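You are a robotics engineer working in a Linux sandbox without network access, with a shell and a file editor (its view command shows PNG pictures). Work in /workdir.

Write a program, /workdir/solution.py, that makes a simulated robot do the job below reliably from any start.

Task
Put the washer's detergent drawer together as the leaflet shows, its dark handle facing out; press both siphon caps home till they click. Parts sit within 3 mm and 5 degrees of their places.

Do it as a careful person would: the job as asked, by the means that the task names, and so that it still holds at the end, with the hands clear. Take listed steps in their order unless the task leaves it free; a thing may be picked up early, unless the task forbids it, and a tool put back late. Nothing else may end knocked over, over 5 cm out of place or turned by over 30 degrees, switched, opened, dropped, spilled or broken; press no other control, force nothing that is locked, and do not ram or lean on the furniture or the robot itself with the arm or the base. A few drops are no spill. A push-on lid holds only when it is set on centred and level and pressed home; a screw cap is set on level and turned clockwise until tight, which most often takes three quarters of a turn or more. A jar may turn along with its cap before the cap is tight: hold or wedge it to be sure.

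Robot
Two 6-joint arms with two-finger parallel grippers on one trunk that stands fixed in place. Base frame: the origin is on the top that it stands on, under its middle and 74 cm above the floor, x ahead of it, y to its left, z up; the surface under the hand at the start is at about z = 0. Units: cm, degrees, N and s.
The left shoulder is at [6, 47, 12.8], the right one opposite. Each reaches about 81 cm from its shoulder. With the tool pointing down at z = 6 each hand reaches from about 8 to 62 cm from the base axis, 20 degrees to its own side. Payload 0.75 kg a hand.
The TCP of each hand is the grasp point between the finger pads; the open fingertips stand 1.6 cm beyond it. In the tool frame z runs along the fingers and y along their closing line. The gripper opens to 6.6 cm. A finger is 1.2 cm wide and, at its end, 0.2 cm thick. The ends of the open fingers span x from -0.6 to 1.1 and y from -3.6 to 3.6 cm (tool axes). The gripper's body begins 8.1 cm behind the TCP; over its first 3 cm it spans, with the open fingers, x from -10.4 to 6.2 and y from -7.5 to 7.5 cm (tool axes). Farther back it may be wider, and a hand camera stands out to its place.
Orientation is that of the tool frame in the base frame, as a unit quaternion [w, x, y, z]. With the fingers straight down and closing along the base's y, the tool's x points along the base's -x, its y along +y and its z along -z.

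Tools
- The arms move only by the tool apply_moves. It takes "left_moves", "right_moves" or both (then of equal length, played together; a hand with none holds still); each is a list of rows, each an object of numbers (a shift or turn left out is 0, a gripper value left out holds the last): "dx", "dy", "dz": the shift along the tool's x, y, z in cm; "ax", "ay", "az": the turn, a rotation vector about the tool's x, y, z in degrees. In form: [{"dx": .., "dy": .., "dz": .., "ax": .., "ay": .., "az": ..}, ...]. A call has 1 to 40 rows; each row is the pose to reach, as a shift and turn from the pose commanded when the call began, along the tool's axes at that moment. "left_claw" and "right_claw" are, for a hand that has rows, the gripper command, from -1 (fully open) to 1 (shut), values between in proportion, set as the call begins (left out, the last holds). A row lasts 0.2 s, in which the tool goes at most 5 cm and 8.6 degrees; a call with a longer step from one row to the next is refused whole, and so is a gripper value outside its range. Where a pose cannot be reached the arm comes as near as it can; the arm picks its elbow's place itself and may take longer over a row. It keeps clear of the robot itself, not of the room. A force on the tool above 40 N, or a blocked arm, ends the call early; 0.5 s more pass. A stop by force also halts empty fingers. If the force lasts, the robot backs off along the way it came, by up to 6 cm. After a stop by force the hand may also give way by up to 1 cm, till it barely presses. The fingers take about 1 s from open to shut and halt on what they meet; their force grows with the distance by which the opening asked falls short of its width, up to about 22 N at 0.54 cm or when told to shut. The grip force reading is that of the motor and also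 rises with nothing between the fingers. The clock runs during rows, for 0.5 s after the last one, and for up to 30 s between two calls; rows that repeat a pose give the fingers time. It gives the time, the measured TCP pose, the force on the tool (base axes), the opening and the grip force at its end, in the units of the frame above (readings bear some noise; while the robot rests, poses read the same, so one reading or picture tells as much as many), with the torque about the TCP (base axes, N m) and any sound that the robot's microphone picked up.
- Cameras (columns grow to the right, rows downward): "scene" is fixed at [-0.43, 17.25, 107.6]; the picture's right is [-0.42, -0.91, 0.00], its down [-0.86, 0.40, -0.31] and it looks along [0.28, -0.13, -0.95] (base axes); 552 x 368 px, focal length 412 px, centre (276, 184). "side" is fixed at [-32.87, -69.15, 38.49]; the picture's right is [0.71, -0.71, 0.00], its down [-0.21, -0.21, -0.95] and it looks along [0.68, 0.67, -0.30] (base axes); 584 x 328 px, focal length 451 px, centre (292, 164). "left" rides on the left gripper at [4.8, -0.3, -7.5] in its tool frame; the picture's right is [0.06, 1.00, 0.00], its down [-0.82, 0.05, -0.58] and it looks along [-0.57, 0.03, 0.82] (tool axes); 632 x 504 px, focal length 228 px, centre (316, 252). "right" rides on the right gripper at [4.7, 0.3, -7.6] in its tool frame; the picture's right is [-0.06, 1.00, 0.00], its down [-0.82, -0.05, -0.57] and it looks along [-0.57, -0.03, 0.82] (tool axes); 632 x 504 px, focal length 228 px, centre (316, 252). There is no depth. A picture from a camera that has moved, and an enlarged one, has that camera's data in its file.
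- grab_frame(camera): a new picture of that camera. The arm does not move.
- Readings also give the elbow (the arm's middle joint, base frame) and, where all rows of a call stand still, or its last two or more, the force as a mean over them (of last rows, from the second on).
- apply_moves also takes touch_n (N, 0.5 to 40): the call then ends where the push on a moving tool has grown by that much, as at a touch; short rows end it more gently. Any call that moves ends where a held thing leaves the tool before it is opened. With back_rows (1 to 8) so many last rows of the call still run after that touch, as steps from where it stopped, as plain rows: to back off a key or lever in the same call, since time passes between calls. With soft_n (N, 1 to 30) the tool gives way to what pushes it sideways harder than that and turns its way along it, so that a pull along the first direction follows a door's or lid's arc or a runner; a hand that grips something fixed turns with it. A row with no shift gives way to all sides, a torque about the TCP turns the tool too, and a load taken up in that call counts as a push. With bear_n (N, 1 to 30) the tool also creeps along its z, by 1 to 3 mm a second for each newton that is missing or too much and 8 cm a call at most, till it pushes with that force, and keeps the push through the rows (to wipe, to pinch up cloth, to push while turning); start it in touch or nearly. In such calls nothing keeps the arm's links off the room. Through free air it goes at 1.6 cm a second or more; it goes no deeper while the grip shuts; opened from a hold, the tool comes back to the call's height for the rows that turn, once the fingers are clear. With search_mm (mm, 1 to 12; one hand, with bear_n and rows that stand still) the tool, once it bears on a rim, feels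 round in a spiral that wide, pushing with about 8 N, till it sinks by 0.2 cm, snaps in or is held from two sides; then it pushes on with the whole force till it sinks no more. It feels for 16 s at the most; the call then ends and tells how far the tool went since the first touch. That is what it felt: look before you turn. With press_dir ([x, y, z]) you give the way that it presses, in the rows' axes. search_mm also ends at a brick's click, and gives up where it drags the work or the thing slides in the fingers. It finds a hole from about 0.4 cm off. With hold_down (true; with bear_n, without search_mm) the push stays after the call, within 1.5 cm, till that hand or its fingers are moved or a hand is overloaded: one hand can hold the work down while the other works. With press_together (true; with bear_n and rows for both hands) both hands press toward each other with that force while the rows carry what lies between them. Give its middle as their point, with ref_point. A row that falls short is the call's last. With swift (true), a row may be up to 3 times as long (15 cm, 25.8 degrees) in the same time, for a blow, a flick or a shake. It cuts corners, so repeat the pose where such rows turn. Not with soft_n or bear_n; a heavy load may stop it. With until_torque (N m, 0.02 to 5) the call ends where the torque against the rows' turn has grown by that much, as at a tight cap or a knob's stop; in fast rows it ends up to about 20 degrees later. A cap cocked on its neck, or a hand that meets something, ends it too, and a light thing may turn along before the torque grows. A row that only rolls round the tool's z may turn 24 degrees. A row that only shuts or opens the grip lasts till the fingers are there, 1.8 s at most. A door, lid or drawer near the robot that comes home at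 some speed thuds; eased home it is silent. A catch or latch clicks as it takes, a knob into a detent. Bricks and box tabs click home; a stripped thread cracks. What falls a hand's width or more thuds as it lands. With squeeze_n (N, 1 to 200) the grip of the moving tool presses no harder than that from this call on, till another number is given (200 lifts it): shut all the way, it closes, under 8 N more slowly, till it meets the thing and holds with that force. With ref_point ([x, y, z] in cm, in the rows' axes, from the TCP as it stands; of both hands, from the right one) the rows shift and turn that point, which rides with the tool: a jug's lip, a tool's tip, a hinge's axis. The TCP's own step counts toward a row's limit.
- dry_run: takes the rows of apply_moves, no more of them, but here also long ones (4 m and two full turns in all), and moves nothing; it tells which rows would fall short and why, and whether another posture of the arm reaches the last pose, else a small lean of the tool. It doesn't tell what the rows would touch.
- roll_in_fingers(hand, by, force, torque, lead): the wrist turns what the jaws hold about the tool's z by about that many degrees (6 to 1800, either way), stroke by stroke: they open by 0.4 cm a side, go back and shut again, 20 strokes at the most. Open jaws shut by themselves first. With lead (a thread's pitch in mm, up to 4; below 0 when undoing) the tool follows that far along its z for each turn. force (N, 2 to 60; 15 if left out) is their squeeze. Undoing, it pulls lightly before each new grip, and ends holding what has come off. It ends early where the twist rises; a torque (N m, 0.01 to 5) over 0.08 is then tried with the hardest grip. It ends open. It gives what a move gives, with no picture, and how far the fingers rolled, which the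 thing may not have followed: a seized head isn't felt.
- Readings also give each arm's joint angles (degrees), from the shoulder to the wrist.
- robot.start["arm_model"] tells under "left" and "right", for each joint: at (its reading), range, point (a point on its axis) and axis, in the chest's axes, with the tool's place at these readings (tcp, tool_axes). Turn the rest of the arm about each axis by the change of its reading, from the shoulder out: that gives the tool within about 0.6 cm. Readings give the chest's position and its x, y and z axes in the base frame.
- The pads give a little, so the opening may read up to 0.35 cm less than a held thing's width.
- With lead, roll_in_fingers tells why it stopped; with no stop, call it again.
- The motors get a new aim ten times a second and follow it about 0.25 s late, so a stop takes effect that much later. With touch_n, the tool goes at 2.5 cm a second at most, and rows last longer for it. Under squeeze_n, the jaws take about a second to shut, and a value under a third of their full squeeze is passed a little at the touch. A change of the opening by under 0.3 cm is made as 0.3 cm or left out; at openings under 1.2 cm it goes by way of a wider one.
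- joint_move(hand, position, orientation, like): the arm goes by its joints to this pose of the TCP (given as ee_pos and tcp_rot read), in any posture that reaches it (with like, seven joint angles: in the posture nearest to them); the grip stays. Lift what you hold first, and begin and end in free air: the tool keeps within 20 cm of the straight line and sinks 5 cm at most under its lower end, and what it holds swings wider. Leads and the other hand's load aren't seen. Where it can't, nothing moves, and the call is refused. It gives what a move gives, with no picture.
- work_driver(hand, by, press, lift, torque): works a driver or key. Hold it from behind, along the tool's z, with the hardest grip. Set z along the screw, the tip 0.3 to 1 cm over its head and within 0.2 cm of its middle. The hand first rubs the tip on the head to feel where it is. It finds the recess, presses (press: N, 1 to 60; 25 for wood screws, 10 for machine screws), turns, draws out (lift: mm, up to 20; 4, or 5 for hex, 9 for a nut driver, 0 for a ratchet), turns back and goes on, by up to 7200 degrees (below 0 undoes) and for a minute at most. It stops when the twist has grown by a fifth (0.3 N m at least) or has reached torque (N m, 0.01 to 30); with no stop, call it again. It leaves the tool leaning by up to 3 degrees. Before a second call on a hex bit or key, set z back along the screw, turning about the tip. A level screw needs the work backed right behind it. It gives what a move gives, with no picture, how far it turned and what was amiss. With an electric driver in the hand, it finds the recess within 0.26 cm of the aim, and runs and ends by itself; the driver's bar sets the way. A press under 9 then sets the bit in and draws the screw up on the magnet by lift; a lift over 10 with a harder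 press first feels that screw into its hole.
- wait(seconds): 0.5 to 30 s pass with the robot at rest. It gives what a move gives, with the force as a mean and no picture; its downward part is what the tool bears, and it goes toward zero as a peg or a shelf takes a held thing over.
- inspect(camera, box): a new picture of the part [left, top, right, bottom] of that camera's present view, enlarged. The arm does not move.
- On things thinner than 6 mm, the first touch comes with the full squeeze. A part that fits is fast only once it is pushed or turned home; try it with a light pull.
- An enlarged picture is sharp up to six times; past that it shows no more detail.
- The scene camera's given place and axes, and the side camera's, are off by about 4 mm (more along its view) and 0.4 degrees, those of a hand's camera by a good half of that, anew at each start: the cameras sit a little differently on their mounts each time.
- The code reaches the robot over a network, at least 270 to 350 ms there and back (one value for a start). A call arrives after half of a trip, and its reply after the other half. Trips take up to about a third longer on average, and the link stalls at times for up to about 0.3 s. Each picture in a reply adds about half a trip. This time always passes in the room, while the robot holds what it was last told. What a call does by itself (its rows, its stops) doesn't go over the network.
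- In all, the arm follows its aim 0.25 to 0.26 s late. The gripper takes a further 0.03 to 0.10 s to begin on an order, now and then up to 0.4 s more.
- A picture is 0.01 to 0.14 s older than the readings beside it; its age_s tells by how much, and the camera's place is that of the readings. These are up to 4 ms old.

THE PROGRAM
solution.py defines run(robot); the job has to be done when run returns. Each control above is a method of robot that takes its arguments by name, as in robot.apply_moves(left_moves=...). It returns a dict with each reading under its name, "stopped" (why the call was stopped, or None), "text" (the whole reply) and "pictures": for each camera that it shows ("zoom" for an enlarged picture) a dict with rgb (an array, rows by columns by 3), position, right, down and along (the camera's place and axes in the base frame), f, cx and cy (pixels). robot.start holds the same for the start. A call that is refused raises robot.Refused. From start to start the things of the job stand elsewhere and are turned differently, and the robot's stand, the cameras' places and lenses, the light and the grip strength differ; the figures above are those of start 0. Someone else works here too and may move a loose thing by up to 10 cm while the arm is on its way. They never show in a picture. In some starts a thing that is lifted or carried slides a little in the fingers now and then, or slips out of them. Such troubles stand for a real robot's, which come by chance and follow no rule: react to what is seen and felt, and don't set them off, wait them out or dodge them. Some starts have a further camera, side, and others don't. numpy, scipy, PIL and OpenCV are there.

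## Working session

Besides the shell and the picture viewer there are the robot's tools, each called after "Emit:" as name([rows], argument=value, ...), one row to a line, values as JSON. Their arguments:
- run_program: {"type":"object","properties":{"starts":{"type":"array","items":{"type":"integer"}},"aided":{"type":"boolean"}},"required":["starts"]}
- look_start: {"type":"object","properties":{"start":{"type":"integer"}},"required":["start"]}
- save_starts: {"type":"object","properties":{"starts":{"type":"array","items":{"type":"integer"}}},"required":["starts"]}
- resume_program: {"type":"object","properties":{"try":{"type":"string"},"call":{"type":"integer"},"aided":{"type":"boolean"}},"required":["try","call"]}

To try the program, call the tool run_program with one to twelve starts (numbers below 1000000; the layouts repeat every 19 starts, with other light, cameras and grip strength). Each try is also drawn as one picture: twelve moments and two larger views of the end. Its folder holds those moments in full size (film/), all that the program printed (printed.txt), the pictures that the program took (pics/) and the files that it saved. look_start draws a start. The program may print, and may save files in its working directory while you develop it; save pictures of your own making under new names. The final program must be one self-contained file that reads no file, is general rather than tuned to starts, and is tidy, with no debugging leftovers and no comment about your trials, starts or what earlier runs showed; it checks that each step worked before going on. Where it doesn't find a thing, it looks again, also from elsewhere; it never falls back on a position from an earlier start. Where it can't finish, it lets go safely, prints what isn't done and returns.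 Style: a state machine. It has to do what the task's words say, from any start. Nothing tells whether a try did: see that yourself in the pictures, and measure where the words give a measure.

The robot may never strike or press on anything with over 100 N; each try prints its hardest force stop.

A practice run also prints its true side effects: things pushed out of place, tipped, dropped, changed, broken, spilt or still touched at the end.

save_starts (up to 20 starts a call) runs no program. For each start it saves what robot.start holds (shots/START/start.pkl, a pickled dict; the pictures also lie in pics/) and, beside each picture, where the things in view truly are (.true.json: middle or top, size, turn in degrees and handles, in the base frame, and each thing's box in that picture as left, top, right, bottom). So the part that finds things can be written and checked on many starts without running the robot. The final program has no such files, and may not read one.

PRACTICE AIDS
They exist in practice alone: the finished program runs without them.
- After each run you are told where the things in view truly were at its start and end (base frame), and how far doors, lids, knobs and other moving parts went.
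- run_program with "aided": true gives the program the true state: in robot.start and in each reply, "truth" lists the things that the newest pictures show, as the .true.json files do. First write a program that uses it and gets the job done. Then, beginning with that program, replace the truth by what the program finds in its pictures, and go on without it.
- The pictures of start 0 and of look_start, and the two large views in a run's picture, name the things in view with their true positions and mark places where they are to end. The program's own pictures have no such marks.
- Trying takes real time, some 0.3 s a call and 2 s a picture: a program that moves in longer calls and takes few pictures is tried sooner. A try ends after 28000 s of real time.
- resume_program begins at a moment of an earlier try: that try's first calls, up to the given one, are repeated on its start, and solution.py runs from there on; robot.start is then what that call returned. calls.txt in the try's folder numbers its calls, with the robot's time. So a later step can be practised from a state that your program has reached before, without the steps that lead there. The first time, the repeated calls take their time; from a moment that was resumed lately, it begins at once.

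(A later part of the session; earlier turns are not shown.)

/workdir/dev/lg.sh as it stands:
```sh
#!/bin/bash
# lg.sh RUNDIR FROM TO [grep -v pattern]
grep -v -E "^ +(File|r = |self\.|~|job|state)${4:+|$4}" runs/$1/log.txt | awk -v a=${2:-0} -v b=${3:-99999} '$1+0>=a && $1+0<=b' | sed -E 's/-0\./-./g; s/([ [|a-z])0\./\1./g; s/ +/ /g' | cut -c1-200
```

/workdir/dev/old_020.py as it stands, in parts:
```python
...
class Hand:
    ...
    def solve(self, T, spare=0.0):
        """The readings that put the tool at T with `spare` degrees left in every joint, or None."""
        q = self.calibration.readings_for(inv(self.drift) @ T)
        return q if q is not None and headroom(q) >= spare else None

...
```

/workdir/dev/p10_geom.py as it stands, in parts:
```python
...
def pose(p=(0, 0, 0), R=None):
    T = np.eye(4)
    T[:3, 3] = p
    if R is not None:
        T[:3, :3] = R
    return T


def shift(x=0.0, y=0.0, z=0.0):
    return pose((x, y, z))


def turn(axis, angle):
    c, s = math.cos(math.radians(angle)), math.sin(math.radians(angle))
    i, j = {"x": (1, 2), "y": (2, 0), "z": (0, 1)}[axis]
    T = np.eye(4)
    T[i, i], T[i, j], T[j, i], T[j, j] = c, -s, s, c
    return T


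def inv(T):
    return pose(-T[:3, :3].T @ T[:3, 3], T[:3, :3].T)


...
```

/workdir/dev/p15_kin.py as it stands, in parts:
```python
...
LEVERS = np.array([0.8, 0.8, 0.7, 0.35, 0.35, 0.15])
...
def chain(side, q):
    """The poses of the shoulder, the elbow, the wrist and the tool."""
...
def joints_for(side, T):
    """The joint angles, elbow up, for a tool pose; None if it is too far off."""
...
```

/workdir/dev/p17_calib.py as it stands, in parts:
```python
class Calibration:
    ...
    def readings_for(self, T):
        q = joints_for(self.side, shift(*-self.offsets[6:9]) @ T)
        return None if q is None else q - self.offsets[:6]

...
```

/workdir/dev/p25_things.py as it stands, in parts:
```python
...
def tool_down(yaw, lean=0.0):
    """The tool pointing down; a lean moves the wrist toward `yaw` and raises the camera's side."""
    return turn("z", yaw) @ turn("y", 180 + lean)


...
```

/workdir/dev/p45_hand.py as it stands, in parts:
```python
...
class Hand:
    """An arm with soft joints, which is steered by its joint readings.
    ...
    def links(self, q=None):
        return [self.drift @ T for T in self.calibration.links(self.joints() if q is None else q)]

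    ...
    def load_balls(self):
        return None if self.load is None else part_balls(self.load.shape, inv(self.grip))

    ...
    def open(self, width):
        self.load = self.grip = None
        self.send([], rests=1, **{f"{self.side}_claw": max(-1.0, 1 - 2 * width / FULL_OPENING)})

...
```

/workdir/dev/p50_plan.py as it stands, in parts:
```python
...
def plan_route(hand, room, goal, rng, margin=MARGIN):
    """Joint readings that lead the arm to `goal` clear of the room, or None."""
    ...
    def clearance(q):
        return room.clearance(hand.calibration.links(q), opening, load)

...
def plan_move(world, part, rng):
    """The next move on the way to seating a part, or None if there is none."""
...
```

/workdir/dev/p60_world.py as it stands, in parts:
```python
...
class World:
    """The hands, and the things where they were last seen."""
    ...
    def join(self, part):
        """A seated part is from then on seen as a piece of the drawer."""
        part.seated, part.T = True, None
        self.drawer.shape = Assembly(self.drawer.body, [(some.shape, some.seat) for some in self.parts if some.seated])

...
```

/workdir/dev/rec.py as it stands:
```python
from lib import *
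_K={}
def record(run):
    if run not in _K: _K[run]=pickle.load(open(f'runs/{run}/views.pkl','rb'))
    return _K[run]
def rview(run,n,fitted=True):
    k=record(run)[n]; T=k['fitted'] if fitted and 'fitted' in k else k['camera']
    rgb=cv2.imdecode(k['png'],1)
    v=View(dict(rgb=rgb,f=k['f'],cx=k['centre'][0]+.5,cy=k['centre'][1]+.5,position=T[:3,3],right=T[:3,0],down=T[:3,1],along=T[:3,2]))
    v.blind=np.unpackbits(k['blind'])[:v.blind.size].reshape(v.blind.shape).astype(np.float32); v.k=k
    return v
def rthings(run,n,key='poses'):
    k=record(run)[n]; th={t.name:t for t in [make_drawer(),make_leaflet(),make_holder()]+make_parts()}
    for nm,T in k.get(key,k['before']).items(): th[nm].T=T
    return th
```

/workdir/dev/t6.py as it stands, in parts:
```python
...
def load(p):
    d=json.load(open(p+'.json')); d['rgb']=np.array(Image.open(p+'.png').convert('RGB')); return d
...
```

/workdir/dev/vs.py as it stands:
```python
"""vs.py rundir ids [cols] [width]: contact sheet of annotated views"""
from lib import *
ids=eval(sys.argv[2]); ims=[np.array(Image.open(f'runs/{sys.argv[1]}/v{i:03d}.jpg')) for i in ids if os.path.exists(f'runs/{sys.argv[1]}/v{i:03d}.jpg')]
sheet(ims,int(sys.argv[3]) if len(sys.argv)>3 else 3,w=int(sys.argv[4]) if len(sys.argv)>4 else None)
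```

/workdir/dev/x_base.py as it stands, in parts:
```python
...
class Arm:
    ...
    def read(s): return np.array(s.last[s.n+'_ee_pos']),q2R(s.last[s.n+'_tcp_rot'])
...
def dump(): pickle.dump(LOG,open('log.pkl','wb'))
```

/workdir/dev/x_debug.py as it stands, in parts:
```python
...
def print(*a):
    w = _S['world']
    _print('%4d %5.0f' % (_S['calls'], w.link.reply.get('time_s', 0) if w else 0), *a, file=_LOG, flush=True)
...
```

View /workdir/tmp/a.png

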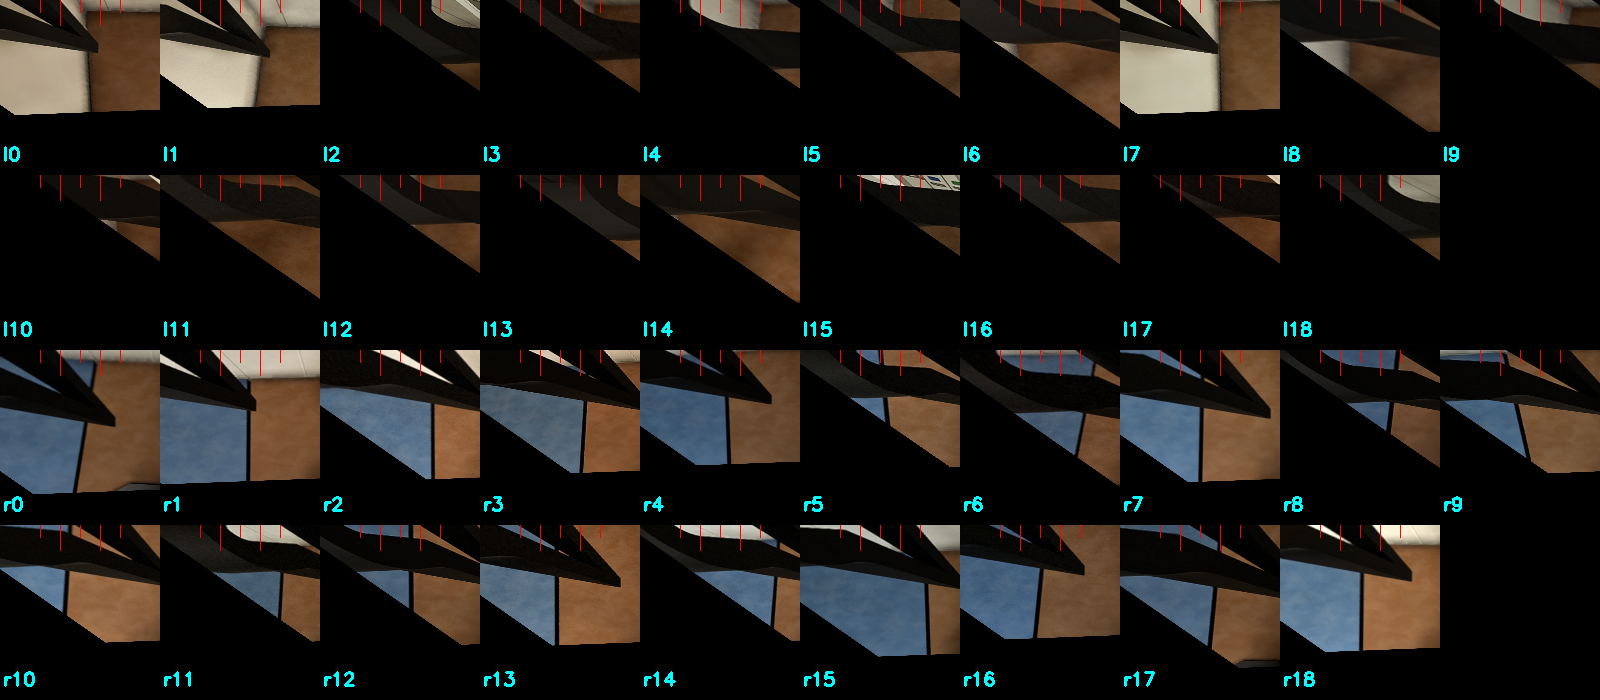

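```bash
cd /workdir; dev/lg.sh 021_start4 140 240 'learn|at \[|confirm.*True'; dev/lg.sh 021_start4 279 362 'learn|at \[|confirm.*True'
```

```text
 146 336 TAKE seat green cap right cost 2.5 lean 43>47
 149 346 look green cap [ 42.1 -35.6 71.2] drift [-.20 -.01 .20|.0 -.2 -.0] 61:r gr.68
 151 349 !! look the green cap is not where it was 62:r gr.49
 151 349 Setback: the green cap is not where it was.
 157 361 TAKE seat green cap right cost 2.5 lean 43>47
 160 371 look green cap [ 42.3 -35. 71.3] drift [.16 -.01 -.11|.0 .0 .0] 66:r gr.67
 162 374 !! look the green cap is not where it was 67:r gr.46
 162 374 Setback: the green cap is not where it was.
 168 386 TAKE seat green cap right cost 2.5 lean 43>47
 171 397 look green cap [ 42.3 -35.2 71.3] drift [.02 -.01 .01|.0 .0 .0] 71:r gr.68
 173 400 look green cap [ 42.2 -35.4 71.3] drift [-.15 -.01 .08|.0 .1 -.0] 72:r gr.54
 176 406 take opening 1.95 slip [-.01 .00 -.04|-.0 .1 .0] 
 183 428 observe [.15 .59 5.52|2.0 -.6 -.4] grip [-.11 -.02 .03|-.6 .4 -.5] dr [ 23.7 -4.5 -172.1] 73:r dr.92 gr.46 | 74:l dr.76 gr.81
 187 434 observe [.02 -.00 3.64|-.0 .2 .1] grip [-.11 -.02 .04|-.5 .3 -.3] dr [ 23.7 -4.5 -172.2] 75:r dr.91 gr.31 | 76:l dr.76 gr.87
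 195 446 observe [.11 -.07 2.51|-.1 .1 .4] grip [-.12 -.02 .04|-.6 .3 -.3] dr [ 23.7 -4.5 -172.1] 77:r dr.93 gr.20 | 78:l dr.74 gr.90
 200 454 !! observe the green cap is not to be seen 79:r dr.94 gr.16 | 80:l dr.72 gr.73
 200 454 Setback: the green cap is not to be seen.
 211 495 observe [.32 .27 5.17|1.4 .1 .6] grip [-.11 -.01 .04|-.5 .3 -.1] dr [ 23.7 -4.5 -172. ] 83:r dr.91 gr.41 | 84:l dr.82 gr.89
 215 500 observe [.03 -.14 3.62|-.5 .5 -.2] grip [-.12 -.02 .07|-.1 -.1 .4] dr [ 23.7 -4.5 -172. ] 85:r dr.90 gr.38 | 86:l dr.82 gr.90
 228 522 observe [.01 -.06 2.55|.1 -.1 .1] grip [-.13 -.03 .06|-.2 .0 .1] dr [ 23.7 -4.6 -172. ] 87:r dr.91 gr.28 | 88:l dr.83 gr.89
 233 530 !! observe the green cap is not to be seen 89:r dr.95 gr.17 | 90:l dr.82 gr.67
 233 530 Setback: the green cap is not to be seen.
 279 637 TAKE seat right divider left cost 1.5 lean 12>13
 282 646 look right divider [35.2 15.9 19.9] drift [-.02 -.01 -.08|.0 -.0 .0] 107:l ri.80
 284 648 look right divider [35.3 15.8 19.8] drift [-.02 -.10 -.08|.0 -.0 .0] 108:l ri.78
 287 654 take opening .20 slip [.03 .00 -.02|.0 -.1 .0] 
 293 669 observe [.25 .29 6.80|.8 -.9 .3] grip [.03 .02 .03|.2 .4 .0] dr [ 23.8 -4.7 -171.9] 109:l dr.86 ri.62 | 110:r dr.85 ri.70
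 297 674 observe [-.06 -.40 4.36|-4.8 .8 .1] grip [.11 -.13 .17|-4.6 -.2 1.2] dr [ 23.8 -4.7 -171.9] 111:l dr.88 ri.52 | 112:r dr.82 ri.58
 309 693 observe [-.53 -.37 3.73|-.8 9.3 .5] grip [.41 -.05 .86|-5.5 -9.9 1.9] dr [ 23.8 -4.6 -171.9] 113:l dr.92 ri.56 | 114:r dr.79 ri.51
 313 700 !! look the drawer is not where it was 115:l dr.03 | 116:r dr.10
 313 700 Setback: the drawer is not where it was.
 318 717 confirm drawer False [ 23.8 -4.6 -171.9] 118:s dr.08
 327 738 observe [1.02 -.66 5.96|-1.1 3.0 .4] grip [1.43 .07 -.12|-6.4 -13.1 2.8] dr [ 27.2 -3.4 -155.4] 121:l dr.92 ri.50 | 122:r dr.83 ri.50
 331 746 observe [.87 -.54 5.28|-2.1 10.3 .3] grip [3.15 .20 .41|-9.0 -23.7 3.5] dr [ 27.2 -3.3 -155.4] 123:l dr.96 ri.46 | 124:r dr.83 ri.41
 340 763 observe [2.31 .24 4.94|4.6 -16.7 -.1] grip [2.57 .28 1.08|-5.4 -6.8 1.3] dr [ 26.5 -1.8 -157.5] 125:l dr.89 ri.35 | 126:r dr.82 ri.47
 344 772 observe [-.06 -.60 5.26|-4.9 17.4 2.8] grip [2.74 .38 1.94|-9.6 -24.7 4.7] dr [ 26.4 -.8 -157.4] 127:l dr.95 ri.38 | 128:r dr.79 ri.49
 355 794 observe [.85 -.35 2.71|2.7 -3.9 -2.7] grip [2.44 .09 .19|-7.0 -22.6 3.5] dr [ 26.9 -.5 -155.6] 129:l dr.90 ri.35 | 130:r dr.85 ri.58
 360 802 observe [-.14 -.16 3.04|5.7 -1.7 -2.2] grip [1.65 .27 .81|-1.7 -22.8 1.0] dr [ 26.7 -.4 -155.6] 131:l dr.93 ri.32 | 132:r dr.84 ri.58
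 360 802 Setback: the right divider has turned in the fingers.
```

```bash
cd /workdir; python dev/vs.py 021_start4 "62,79,80,109,110,111,112,113,114" 3 600
```

```text
(no output)
```

View /workdir/tmp/a.png

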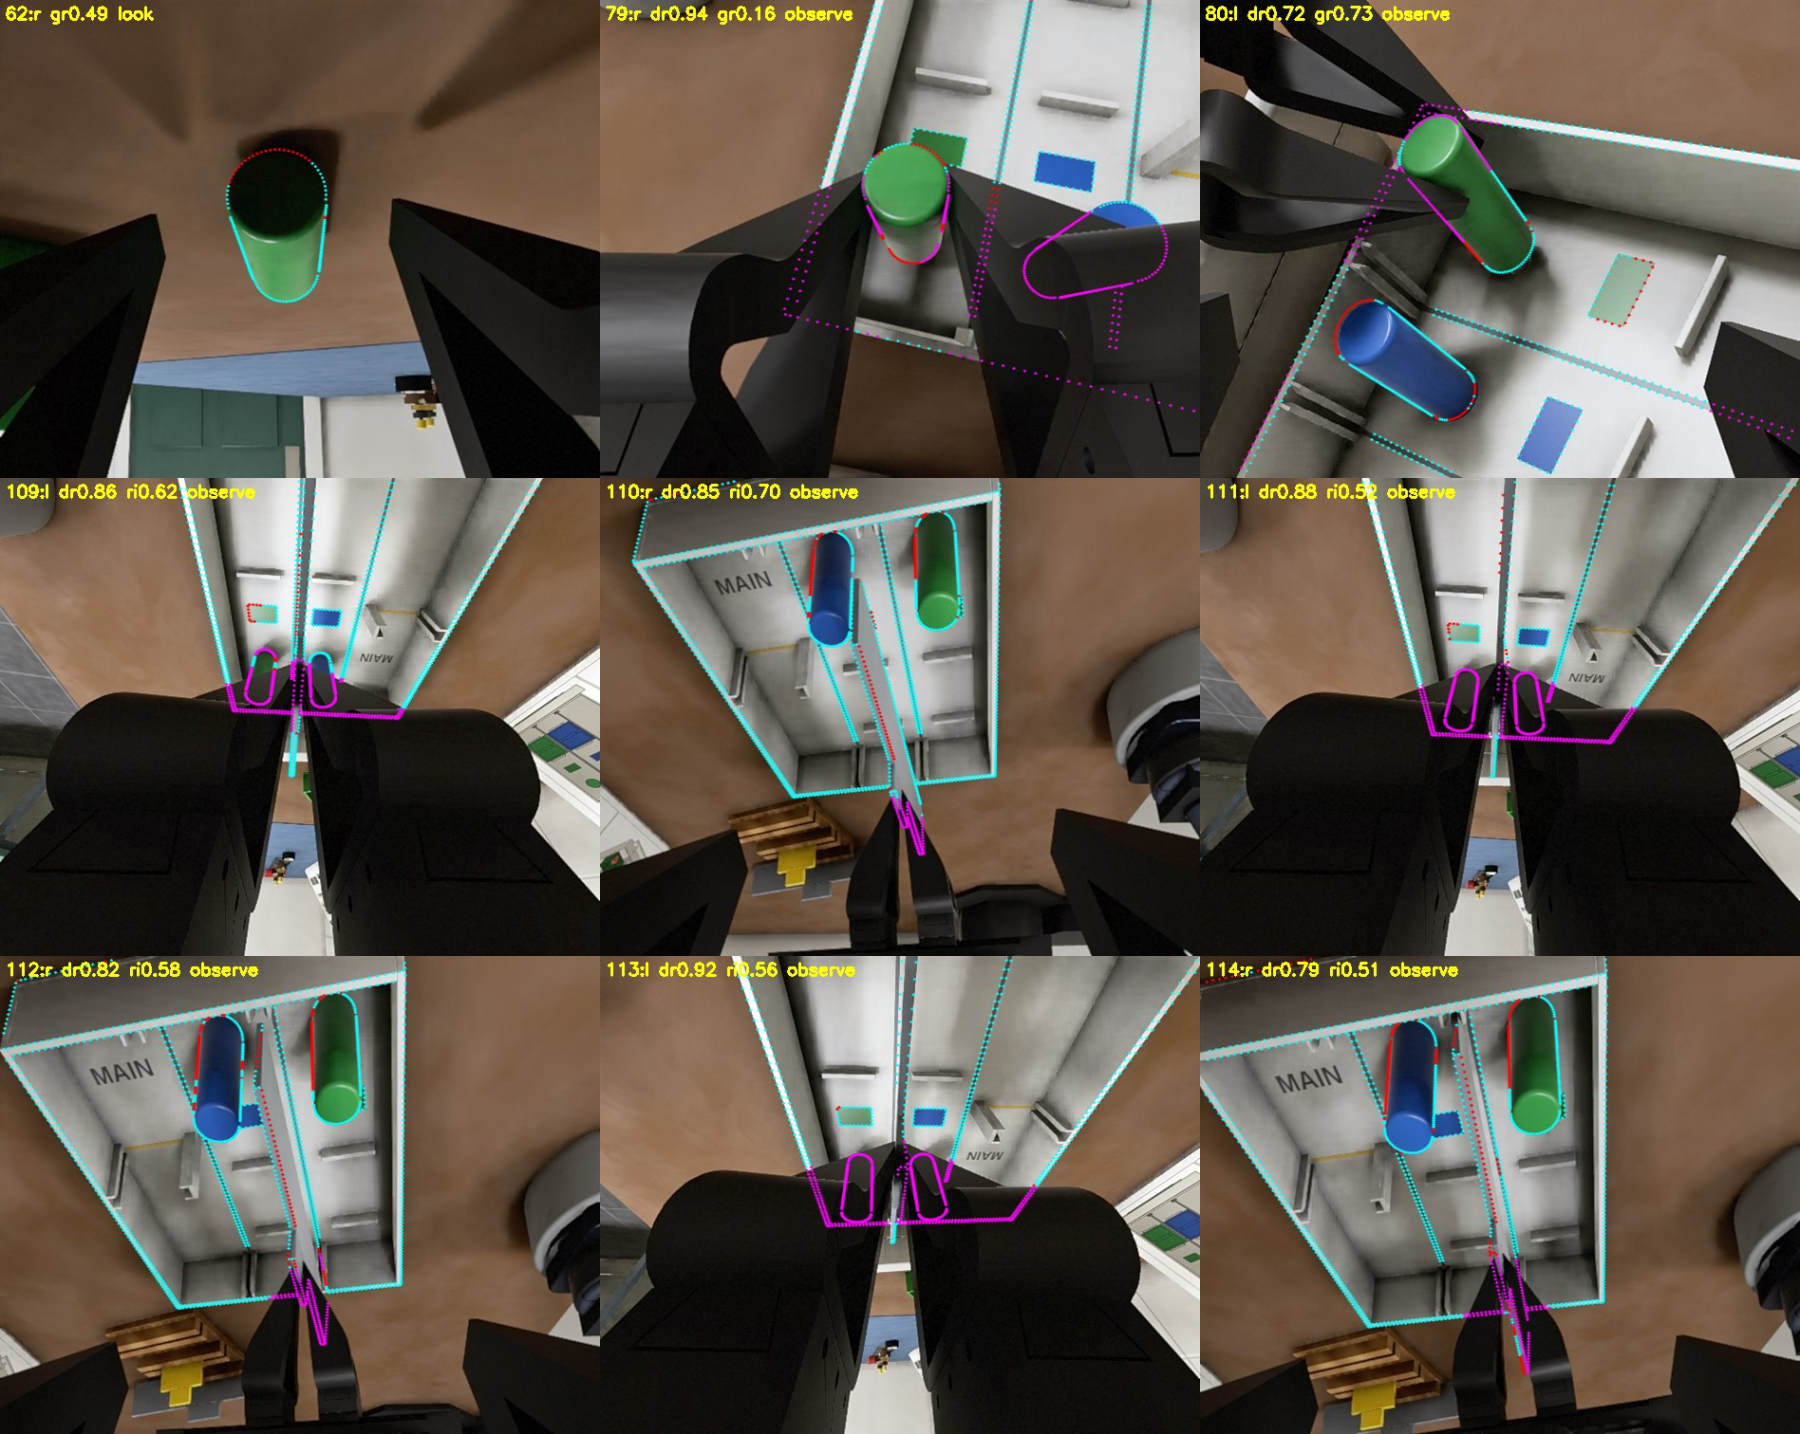

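```bash
cd /workdir; for r in runs/021_start*; do echo -n "${r#runs/021_start}: "; awk '/take opening/{f=1} /observe/&&f&&/grip \[/{match($0,/grip \[[^]]*\]/); s=substr($0,RSTART+6,RLENGTH-7); gsub(/0\./,".",s); printf "%s ; ", s; f=0}' $r/log.txt; echo; done; dev/lg.sh 021_start7 142 212 'learn|confirm.*True|at \['; dev/lg.sh 021_start2 44 47 xxx;  dev/lg.sh 021_start2 252 262 xxx; dev/lg.sh 021_start1 22 27 'confirm'
```

```text
0: .02 -.03 .11|-.1 .2 .1 ; .03 .02 .13|.1 .4 -.2 ; -.08 .12 .25|3.9 .0 .5 ; .11 -.08 .08|-2.5 -.3 .2 ; -.25 -.02 .91|.1 -.2 -.2 ; -.00 -.01 .24|.1 .7 .3 ; -.03 -.00 .13|-.0 .5 -.2 ; -.04 .01 .05|-.2 -.2 -.3 ; -.10 -.00 -.06|-1.2 .5 -.7 ; 
1: 
13: .01 .05 .14|.3 .2 -.2 ; -.10 .01 .24|.4 .8 -.4 ; .06 .07 .04|.6 -.3 -.4 ; -.01 .09 .12|1.7 -.2 -.1 ; -.10 .02 .22|-.2 -.1 .6 ; -.25 .04 .41|.1 3.1 .3 ; 
2: -.09 -.02 .03|-.1 1.2 .2 ; -.07 -.01 .02|-.5 1.1 .5 ; .13 .01 .05|-.4 -.1 -.0 ; 
3: -.09 .03 .09|.4 -.3 -.2 ; .01 .04 -.02|.5 -.3 -.6 ; .30 -.03 -.09|-.3 .1 .1 ; -.19 -.02 .26|.0 -.0 .1 ; -.01 -.02 .31|-.1 -.1 -.2 ; 
4: -.04 -.05 .31|-.4 .5 .4 ; -.11 -.02 .03|-.6 .4 -.5 ; .03 .02 .03|.2 .4 .0 ; 
5: -.02 -.02 .05|.1 .3 -.1 ; -.07 .00 .11|-3.3 -3.7 -2.4 ; .09 .07 -.01|1.6 -.4 -.3 ; -.01 -.02 -.84|-.6 -.4 -.0 ; -.16 -.01 .19|-.2 .4 .7 ; .05 -.03 .17|-.2 .1 .2 ; -.09 -.03 .10|-.2 .1 .1 ; .11 -.01 -.00|-.8 .3 .2 ; 
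7: .05 .04 -.04|.3 .6 .4 ; .16 .11 -.07|.7 -.2 -.9 ; .03 .10 .03|2.6 -.7 .3 ; .29 -.02 .25|-1.9 .4 .1 ; .01 .01 .15|1.5 -.7 -.0 ; .22 -.05 .45|-.3 -.6 -.1 ; -.20 .03 .11|.0 -.0 .1 ; -.00 .02 .04|-.2 .5 .1 ; -.26 -.06 .15|.7 .4 -1.5 ; 
 142 328 TAKE seat right divider left cost .8 lean 0>1
 145 336 look right divider [ 26. 14.9 162.6] drift [.02 .06 -.09|-.0 -.0 -.0] 62:l ri.79
 147 339 look right divider [ 26.1 14.9 162.6] drift [.03 .06 -.13|-.1 -.0 -.0] 63:l ri.80
 152 349 take opening .17 slip [.03 .00 -.20|.0 .0 .0] 
 158 367 observe [-.35 .28 6.67|3.1 1.1 -.6] grip [.03 .10 .03|2.6 -.7 .3] dr [ 28.1 -2.7 -103.6] 64:l dr.83 ri.57 | 65:r dr.74 ri.87
 162 374 observe [-.62 -.02 3.74|-.6 4.1 -.5] grip [.07 -.00 .04|1.2 -4.0 -.1] dr [ 28.1 -2.7 -103.6] 66:l dr.85 ri.54 | 67:r dr.75 ri.90
 175 395 observe [.10 .05 3.42|-.1 -.2 .0] grip [.05 .01 .04|1.5 -4.0 -.1] dr [ 28.2 -2.8 -103.5] 68:l dr.62 ri.53 | 69:r dr.73 ri.89
 181 404 observe [.16 -.60 1.25|-8.4 -1.3 -1.7] grip [.07 -.14 -.01|-5.9 -3.6 -1.5] dr [ 28.3 -2.9 -103.4] 70:l dr.73 ri.41 | 71:r dr.80 ri.78
 185 413 observe [-.10 .11 2.24|6.1 .9 .0] grip [.07 -.03 .06|-.0 -4.0 -.2] dr [ 28.3 -2.5 -102.4] 72:l dr.86 ri.49 | 73:r dr.82 ri.82
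 201 445 observe [.16 -.49 .99|-5.4 -1.1 -1.5] grip [.06 -.08 .01|-5.4 -3.2 -1.5] dr [ 28.2 -2.5 -102.2] 74:l dr.68 ri.46 | 75:r dr.82 ri.79
 208 456 observe [.14 -.18 -.00|.4 -.5 -1.5] grip [.02 -.01 .07|-4.2 -3.4 -1.8] dr [ 28.4 -2.4 -100.8] 76:l dr.64 ri.59 | 77:r dr.79 ri.78
 210 462 Setback: the left arm cannot reach its aim.
 211 464 Setback: the left arm cannot reach its aim.
 212 466 Setback: the left arm cannot reach its aim.
 44 128 look blue cap [ 13.3 -25.9 88.9] drift [-.27 .17 .01|.0 .1 .0] 28:r bl.70
 44 128 examine blue cap [ 13.3 -25.9 -91.1] 
 44 128 TAKE park blue cap right cost 5.0 lean 0>0
 46 131 reply apply_moves {'right hand out of reach, approached as far as the arm can': "row 3 (row 3: the arm would meet the robot's body; short by .5 cm and 4.0 degrees)"} None
 46 132 !! take the right arm was stopped: right hand out of reach, approached as far as the arm can 
 46 132 Setback: the right arm was stopped: right hand out of reach, approached as far as the arm can.
 252 544 confirm left divider True [ 9.7 26.9 27.4] 89:s le.86
 252 544 TAKE seat left divider left cost .2 lean 12>12
 255 552 look left divider [ 9.7 27. 27.5] drift [-.01 .01 -.07|-.0 .0 .0] 90:l le.74
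 257 555 look left divider [ 9.6 26.9 27.5] drift [-.10 .02 -.13|-.0 .0 .0] 91:l le.76
 260 561 take opening .20 slip [-.08 .00 .03|.0 .2 .0] 
 261 563 Setback: the left arm finds no free way.
 262 566 Setback: the left arm finds no free way.
 25 47 reply apply_moves {'hardest press of base, trunk or arm so far': '51 N', 'stops so far': 1} None
 26 55 !! look the blue cap is not where it was 19:r bl.02
 26 55 Setback: the blue cap is not where it was.
 27 55 reply apply_moves {'hardest press of base, trunk or arm so far': '51 N', 'stops so far': 1} None
```

```bash
cd /workdir; dev/lg.sh 021_start7 158 209 'learn|confirm.*True|observe'; cat > dev/t29.py <<'E'
from lib import *
A=pickle.load(open(f'runs/{sys.argv[1]}/arm.pkl','rb'))
for a in A:
    if int(sys.argv[2])<=a[0]<=int(sys.argv[3]) and a[1][0]==sys.argv[4]: print(a[0],a[6],'aim-tg',a[2]-a[3],'q-tg',a[4]-a[3], a[4].round(0) if a[0]%10==0 else '')
E
python dev/t29.py 021_start7 155 181 l
```

```text
 159 371 at [-.63 -.11 3.17|1.6 1.9 .5] [ 6. -12. 4.]
 160 374 at [-.33 .00 3.70|.6 .7 .0] [ . -1. -2.]
 163 376 at [-.52 -.21 3.80|.7 1.5 -1.2] [ 1. -. .]
 164 379 at [-.09 .06 3.87|.4 .1 -.1] [ 2. -6. -.]
 165 380 at [-.65 -.03 3.98|.7 1.3 -.8] [-3. 7. -2.]
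 166 383 at [-.17 -.08 4.20|.3 .2 -.0] [ 4. -11. 2.]
 167 385 at [-.66 -.09 4.39|.6 .9 -1.4] [-3. 7. -1.]
 168 387 at [.05 .05 4.49|-.1 .0 .1] [ 3. -10. 1.]
 169 389 at [.03 .12 3.98|.0 .2 .2] [ 4. -11. 1.]
 170 390 at [.17 .09 3.91|-.2 -.1 .2] [ . -3. -1.]
 171 392 at [.24 .00 3.84|-.4 -.2 .2] [ 3. -8. 2.]
 172 394 at [.25 -.05 3.69|-.6 -.4 .3] [ 3. -8. 4.]
 173 395 at [.23 .00 3.43|-.5 -.2 .3] [ 3. -8. 1.]
 176 398 at [.17 .07 2.24|-.4 -.5 .1] [ 2. -6. 1.]
 177 400 at [.17 .06 1.51|-.5 -.5 .1] [ 2. -7. -.]
 178 402 at [.31 -.11 1.29|-.9 -.8 .1] [ 2. -6. 2.]
 179 404 at [.31 -.11 1.27|-.9 -.8 .1] [ 1. -6. 3.]
 182 411 at [-.09 -.01 2.26|.5 -.1 -1.4] [-4. 9. -1.]
 183 413 at [-.13 .06 2.23|.2 .1 -.4] [-2. 1. -3.]
 186 418 at [-.23 -.64 3.07|-.6 -.4 -1.0] [ 4. -12. .]
 187 421 at [-.06 .07 1.33|.4 .3 .1] [-. -2. 2.]
 188 422 at [-.19 -.46 2.73|-.6 .2 -1.2] [ 2. 1. -3.]
 189 425 at [-.09 .15 1.42|.3 .4 .2] [ 1. -2. 2.]
 190 427 at [-.29 -.45 3.16|-.9 -.1 -1.1] [ 5. -10. 2.]
 191 429 at [-.14 .05 1.53|.4 .2 -.0] [-2. 4. 1.]
 192 431 at [-.29 -.15 2.46|-.1 .5 -1.0] [ 1. 1. -3.]
 193 433 at [-.04 .09 1.58|.2 -.1 -.0] [ 1. -5. 1.]
 194 435 at [-.62 -.19 2.59|-.1 .3 -1.2] [ . -. -3.]
 195 437 at [-.01 .01 2.07|-.1 .0 .1] [-. -2. 2.]
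 196 439 at [-.41 -.32 2.54|-.4 .2 -.9] [ 1. -1. -3.]
 197 441 at [-.04 -.14 1.74|-.1 .0 -.1] [-. -2. 2.]
 198 443 at [.07 -.04 1.30|-.3 .0 .2] [ . -2. 2.]
 199 445 at [.09 -.03 .93|-.3 .0 .2] [ 1. -4. 2.]
 202 449 at [.23 .15 .39|-.2 -.4 .2] [-4. 11. 2.]
 203 451 at [.27 .07 .26|-.2 -.4 .3] [-4. 10. 6.]
 204 452 at [.35 -.02 -.01|-.4 -.5 .2] [. 2. 8.]
 205 454 at [.37 -.03 -.05|-.5 -.7 .3] [ 2. -4. 16.]
 206 456 at [.37 -.04 -.05|-.6 -.7 .3] [ 2. -3. 16.]
159 10 aim-tg [-0.1   0.76 -1.31  1.13  0.63  0.07] q-tg [ 0.04  2.78 -1.6   0.08  1.09 -0.07] 
160 8 aim-tg [-0.24 -1.57 -0.01  0.94 -0.24 -0.12] q-tg [ 0.13  0.86  0.09  0.19 -0.03  0.13] [67. 46. 42.  2. 90. 54.]
163 3 aim-tg [-0.1   0.76 -1.31  1.08  0.63 -0.2 ] q-tg [-0.13  1.7  -1.4   0.43  0.92 -0.2 ] 
164 8 aim-tg [-0.32 -2.08 -0.06  0.72 -0.26  0.04] q-tg [ 0.05  0.35  0.25 -0.14 -0.23 -0.09] 
165 4 aim-tg [-0.02  0.76 -0.71  1.08  0.62 -0.2 ] q-tg [-0.03  0.74  0.06  0.22  0.32  0.25] 
166 8 aim-tg [-0.37 -2.29 -0.21  0.8  -0.12  0.1 ] q-tg [ 0.14  0.53 -0.72  0.01  0.52  0.09] 
167 4 aim-tg [ 0.    0.32 -0.75  0.95  0.43 -0.34] q-tg [ 0.09  0.36 -0.01  0.03  0.4  -0.2 ] 
168 8 aim-tg [-0.51 -2.61  0.22  0.79 -0.43  0.04] q-tg [-0.16  0.06 -0.38  0.08  0.29 -0.1 ] 
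169 4 aim-tg [-0.51 -2.61  0.22  0.79 -0.43  0.04] q-tg [-0.21  0.05 -0.06  0.13  0.14 -0.03] 
170 4 aim-tg [-0.51 -2.61  0.22  0.79 -0.43  0.04] q-tg [-0.25 -0.07 -0.34  0.04  0.23 -0.09] [68. 44. 46. -1. 87. 56.]
171 4 aim-tg [-0.51 -2.61  0.22  0.79 -0.43  0.04] q-tg [-0.27 -0.12 -0.77  0.05  0.45 -0.12] 
172 4 aim-tg [-0.51 -2.61  0.22  0.79 -0.43  0.04] q-tg [-0.25 -0.37 -0.7   0.05  0.36  0.01] 
173 3 aim-tg [-0.51 -2.61  0.22  0.79 -0.43  0.04] q-tg [-0.28 -0.33 -0.74  0.1   0.53 -0.03] 
176 5 aim-tg [-0.51 -2.61  0.22  0.79 -0.43  0.04] q-tg [-0.18 -0.37 -0.12 -0.17 -0.1   0.14] 
177 5 aim-tg [-0.51 -2.61  0.22  0.79 -0.43  0.04] q-tg [-0.19 -0.57 -0.08 -0.11 -0.04  0.12] 
178 5 aim-tg [-0.51 -2.61  0.22  0.79 -0.43  0.04] q-tg [-0.21 -0.83 -0.86 -0.09  0.5   0.06] 
179 6 aim-tg [-0.51 -2.61  0.22  0.79 -0.43  0.04] q-tg [-0.22 -0.85 -0.79 -0.09  0.44  0.06] 
```

```bash
cd /workdir; cat > dev/t30.py <<'E'
from lib import *
import matplotlib; matplotlib.use('Agg'); import matplotlib.pyplot as plt
runs=sorted(glob.glob('runs/021*/arm.pkl'))
D=[]
for ri,r in enumerate(runs):
    A=pickle.load(open(r,'rb')); last={}
    for c,side,aim,tg,q,lead,rows in A:
        if side in last:
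            q0,a0=last[side]; b,e,w,t=chain(side,q); rad=lambda T: (inv(b@turn('y',-q[1]))@T)[0,3]
            D.append(np.r_[ri,side=='left',rows,rad(e),rad(w),rad(t),q,q-q0,aim-q,aim-a0])
        last[side]=q,aim
D=np.array(D); np.save('tmp/D.npy',D)
fig,ax=plt.subplots(4,4,figsize=(19,12))
for k,(ri,left) in enumerate([(0,1),(0,0),(5,1),(7,1)]):
    for m,j in enumerate((0,1,2,4)):
        s=(D[:,0]==ri)&(D[:,1]==left)&(np.abs(D[:,12+j])>0.25)&(D[:,12+j]*D[:,24+j]>0)
        x=[D[:,4],D[:,4],D[:,4]-D[:,3],0,D[:,5]-D[:,4]][j]
        ax[k,m].scatter(x[s],D[s,18+j],c=np.where(D[s,12+j]>0,'r','b'),s=np.clip(np.abs(D[s,12+j]),1,20)*3); ax[k,m].set_title(f'{runs[ri][5:-8]} {left} j{j}'); ax[k,m].grid()
plt.tight_layout(); plt.savefig('tmp/a.png',dpi=90)
E
python dev/t30.py
```

```text
Traceback (most recent call last):
  File "/workdir/dev/t30.py", line 2, in <module>
    import matplotlib; matplotlib.use('Agg'); import matplotlib.pyplot as plt
    ^^^^^^^^^^^^^^^^^
ModuleNotFoundError: No module named 'matplotlib'
```

View /workdir/tmp/a.png

```text
The path /workdir/tmp/a.png does not exist. Please provide a valid path.
```

```bash
cd /workdir; cat >> dev/lib.py <<'E'
def scatter(x,y,cols,title='',W=460,H=280,r=2):
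    im=np.full((H,W,3),255,np.uint8); x0,x1,y0,y1=np.min(x),np.max(x),*np.percentile(y,(0.5,99.5))
    f=lambda a,b:(int(35+(a-x0)/(x1-x0+1e-9)*(W-45)),int(H-20-(b-y0)/(y1-y0+1e-9)*(H-40)))
    st=lambda d:min((s for s in (.1,.2,.5,1,2,5,10,20,50) if d/s<8),default=100)
    for b in np.arange(np.ceil(y0/st(y1-y0)),y1/st(y1-y0))*st(y1-y0): cv2.line(im,f(x0,b),f(x1,b),(210,210,210)); cv2.putText(im,'%.1f'%b,(0,f(x0,b)[1]),0,.4,(0,0,0))
    for a in np.arange(np.ceil(x0/st(x1-x0)),x1/st(x1-x0))*st(x1-x0): cv2.line(im,f(a,y0),f(a,y1),(210,210,210)); cv2.putText(im,'%g'%round(a,2),(f(a,y0)[0],H-5),0,.4,(0,0,0))
    for a,b,c in zip(x,y,cols): cv2.circle(im,f(a,b),r,c,-1)
    cv2.putText(im,title,(40,14),0,.5,(0,0,0)); return im
E
python - <<'E'
s=open('dev/t30.py').read()
s=s.replace("import matplotlib; matplotlib.use('Agg'); import matplotlib.pyplot as plt\n","").replace("fig,ax=plt.subplots(4,4,figsize=(19,12))","ims=[]")
s=s[:s.index("        ax[k,m]")]+"        ims.append(scatter(x[s],D[s,18+j],[((255,0,0) if d>2 else (255,160,0)) if d>0 else ((0,0,255) if d<-2 else (0,190,255)) for d in D[s,12+j]],f'{runs[ri][5:-8]} {left} j{j}'))\nsheet(ims,4)\n"
open('dev/t30.py','w').write(s)
E
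python dev/t30.py
```

```text
(no output)
```

View /workdir/tmp/a.png

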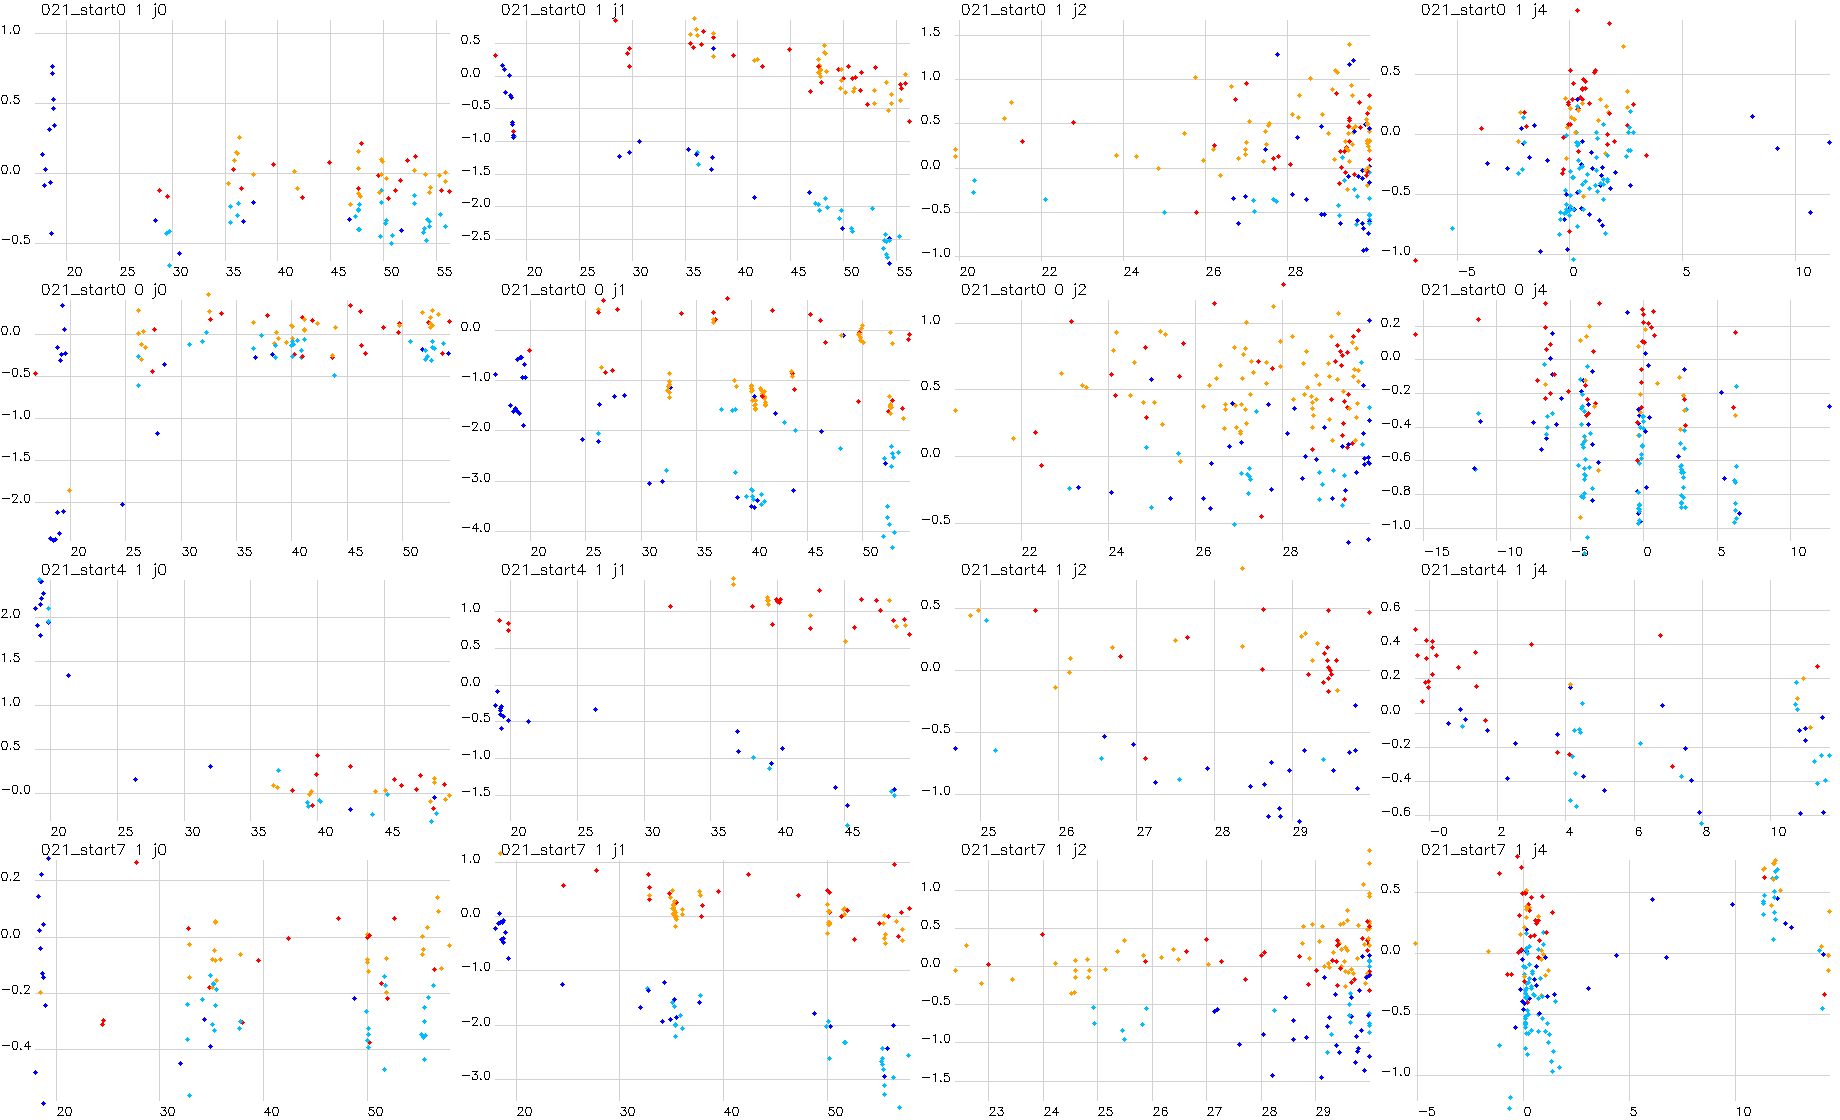

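```bash
cd /workdir; cat >> dev/rec.py <<'E'
class _Still:
    Refused=RuntimeError
    def __init__(s,L): s.start=pickle.load(open(f'shots/{L}/start.pkl','rb'))
def set_joints(w,h,q):
    T=chain(h.side,q)[3]; w.link.reply=dict(w.link.reply); x,y,z,ww=Rotation.from_matrix(T[:3,:3]).as_quat()
    w.link.reply[h.side+'_ee_pos'],w.link.reply[h.side+'_tcp_rot']=T[:3,3],[ww,x,y,z]
def rworld(run,n,key='poses'):
    k=record(run)[n]; w=World(_Still(int(run.split('start')[1])%19))
    for t in w.things: t.T=k.get(key,k['before'])[t.name]
    for p in w.parts:
        if p.name in k['seated']: w.join(p)
    for i,h in enumerate(w.hands):
        set_joints(w,h,k['q'][i])
        ks=[v for v in record(run).values()][-60:]
        E=np.array([joints_for(h.side,v['tools'][i])-v['q'][i] for v in ks if joints_for(h.side,v['tools'][i]) is not None]); h.calibration.offsets[:6]=np.median(E,0)
    return w
E
cat > dev/t31.py <<'E'
from rec import *
w=rworld('021_start2',91); h=w.hands[0]; part=w.parts[3]; rng=np.random.default_rng(0)
set_joints(w,h,joints_for('left',pose((26,47,27))@tool_down(0)))
m=plan_move(w,part,rng); print(m.cost,m.purpose,h.calibration.offsets[:6])
h.load,h.grip=part,m.grip.T; w.link.reply['left_opening']=0.2
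q0=h.calibration.readings_for(shift(z=3.5)@m.start@m.grip.T); set_joints(w,h,q0); q1=h.calibration.readings_for(shift(z=7)@m.end@m.grip.T)
room=w.room(beside=h); print(q0,q1)
for t in np.linspace(0,1,11): print('%.1f'%room.clearance(h.calibration.links(q0+t*(q1-q0)),0.2,h.load_balls()),end=' ')
for s in range(4): print(plan_route(h,room,q1,np.random.default_rng(s)))
E
python dev/t31.py
cat > dev/t32.py <<'E'
from lib import *
from scipy.optimize import minimize
runs=[r for r in sorted(glob.glob('runs/021*/arm.pkl')) if 'start0' not in r and 'start1/' not in r]
S=[]
for r in runs:
    A=pickle.load(open(r,'rb'))
    for sd in ('left','right'):
        B=[a for a in A if a[1]==sd]; rows=[]
        for p,a in zip(B,B[1:]):
            learned=not np.array_equal(p[5],a[5])
            rows.append(np.r_[a[4],a[4]-p[4],a[2]-a[4],a[2]-p[2],a[6],a[4]-a[3],np.array_equal(a[3],p[3])])
        rows=np.array(rows); L=np.array([a[5] for a in B]); learned=(np.abs(np.diff(L,axis=0)).sum((1,2))>0)[1:]
        S.append(rows[:-1][learned])
pickle.dump(S,open('tmp/S.pkl','wb')); print([len(s) for s in S])
def kern(a,sa,b,sb,p):
    d=cdist(a,b,'sqeuclidean')
    return (p[0]**2+p[1]**2*np.outer(sa,sb))*np.exp(-d/2/p[4]**2)+(p[2]**2)*np.exp(-d/2/p[5]**2)
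for j in range(6):
    def run(p,show=False):
        p=np.exp(p); E=[];nll=0;W=[]
        for s in S:
            s=s[(np.abs(s[:,6+j])>0.15)&(s[:,6+j]*s[:,18+j]>0)]; sg=np.sign(s[:,6+j]); x=s[:,:6]*LEVERS; y=s[:,12+j]-sg*Hand.SLACK[j]
            Lc=np.linalg.cholesky(kern(x,sg,x,sg,p)+p[3]**2*np.eye(len(s))); z=np.linalg.solve(Lc,y); nll+=np.log(1+z**2/4).sum()*2.5+np.log(np.diag(Lc)).sum()
            e=z*np.diag(Lc); fw=(s[:,24]>=7)&(s[:,24]<=9)&(s[:,31]==0); E+=list(e[fw]); W+=list(s[fw,25+j])
        if show: print(j,p.round(2),len(E),'gp %.2f %.2f'%tuple(np.percentile(np.abs(E),(68,95))),'was %.2f %.2f'%tuple(np.percentile(np.abs(W),(68,95))))
        return nll
    r=minimize(run,np.log([.6,.2,.2,.15,50,10]),method='Nelder-Mead',options=dict(maxfev=250)); run(r.x,True); run(np.log([.8,.15,.12,.13,45,8]),True)
E
python dev/t32.py
```

```text
0.22507083161080604 seat [-0.55 -1.26  1.43  1.05  0.89  1.26]
[ 67.59 -24.62 139.13  12.34  64.22 -92.29] [  67.08   20.98   80.8     9.98   83.16 -120.79]
2.1 1.9 -0.1 2.4 4.7 4.4 4.0 4.0 3.8 3.5 2.1 None
None
None
None
[113, 50, 29, 67, 138, 68, 46, 86, 70, 135, 111, 118]
0 [  0.36   0.26   0.34   0.1  146.62  47.73] 276 gp 0.10 0.23 was 0.13 0.31
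0 [ 0.8   0.15  0.12  0.13 45.    8.  ] 276 gp 0.10 0.24 was 0.13 0.31
1 [ 0.43  0.28  0.1   0.14 66.28  1.05] 248 gp 0.15 0.36 was 0.20 0.55
1 [ 0.8   0.15  0.12  0.13 45.    8.  ] 248 gp 0.17 0.45 was 0.20 0.55
2 [ 0.21  0.06  0.1   0.19 87.4  11.92] 307 gp 0.23 0.51 was 0.25 0.59
2 [ 0.8   0.15  0.12  0.13 45.    8.  ] 307 gp 0.24 0.60 was 0.25 0.59
3 [ 0.77  0.05  0.14  0.13 70.57 13.13] 309 gp 0.18 0.34 was 0.19 0.44
3 [ 0.8   0.15  0.12  0.13 45.    8.  ] 309 gp 0.18 0.35 was 0.19 0.44
4 [    0.13     0.02     0.23     0.17 54076.41    23.68] 315 gp 0.25 0.49 was 0.25 0.55
4 [ 0.8   0.15  0.12  0.13 45.    8.  ] 315 gp 0.24 0.51 was 0.25 0.55
5 [ 0.39  0.02  0.15  0.14 47.66  0.57] 320 gp 0.24 0.46 was 0.27 0.56
5 [ 0.8   0.15  0.12  0.13 45.    8.  ] 320 gp 0.24 0.50 was 0.27 0.56
```

```bash
cd /workdir; ls runs/021_start7/pics | sed -n 1,12p | tr '\n' ' '; sed -n 155,160p runs/021_start7/calls.txt | cut -c1-150; cat runs/021_start7/pics/$(ls runs/021_start7/pics | grep json | sed -n 70p); grep -n "def picture" -A4 dev/old_0*.py | head -20; for s in 0 5 13 2 3 4 7; do grep -E 'confirm.*False' runs/021_start$s/log.txt | head -3 | cut -c1-90 | sed "s/^/$s: /"; done
```

```text
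000_left.json 000_left.png 000_right.json 000_right.png 000_scene.json 000_scene.png 000_side.json 000_side.png 004_scene.json 004_scene.png 005_zoom.json 005_zoom.png 155 360.7 s apply_moves
156 367.2 s apply_moves
157 367.6 s grab_frame
158 368.1 s inspect
159 371.3 s apply_moves
160 373.8 s apply_moves
{"position": [23.29, -3.88, 17.74], "right": [0.1568, 0.9867, -0.0423], "down": [0.8237, -0.107, 0.557], "along": [0.545, -0.1222, -0.8295], "f": 227.5, "cx": 316.0, "cy": 252.0, "age_s": 0.127}947:    def picture(self, camera, box=None):
948-        if box is None:
949-            return self.robot.grab_frame(camera=camera)["pictures"][camera]
950-        return self.robot.inspect(camera=camera, box=box)["pictures"]["zoom"]
951-
13:  142   333   confirm bleach insert False [ 45.  -24.5 166.7] 55:s bl0.00
4:   68   181   confirm bleach insert False [ 39.3 -39.2 119.4] 35:s bl0.00
4:  318   717   confirm drawer False [  23.8   -4.6 -171.9] 118:s dr0.08
4:  377   861   confirm drawer False [  28.2    0.5 -150.2] 138:s dr0.05
```

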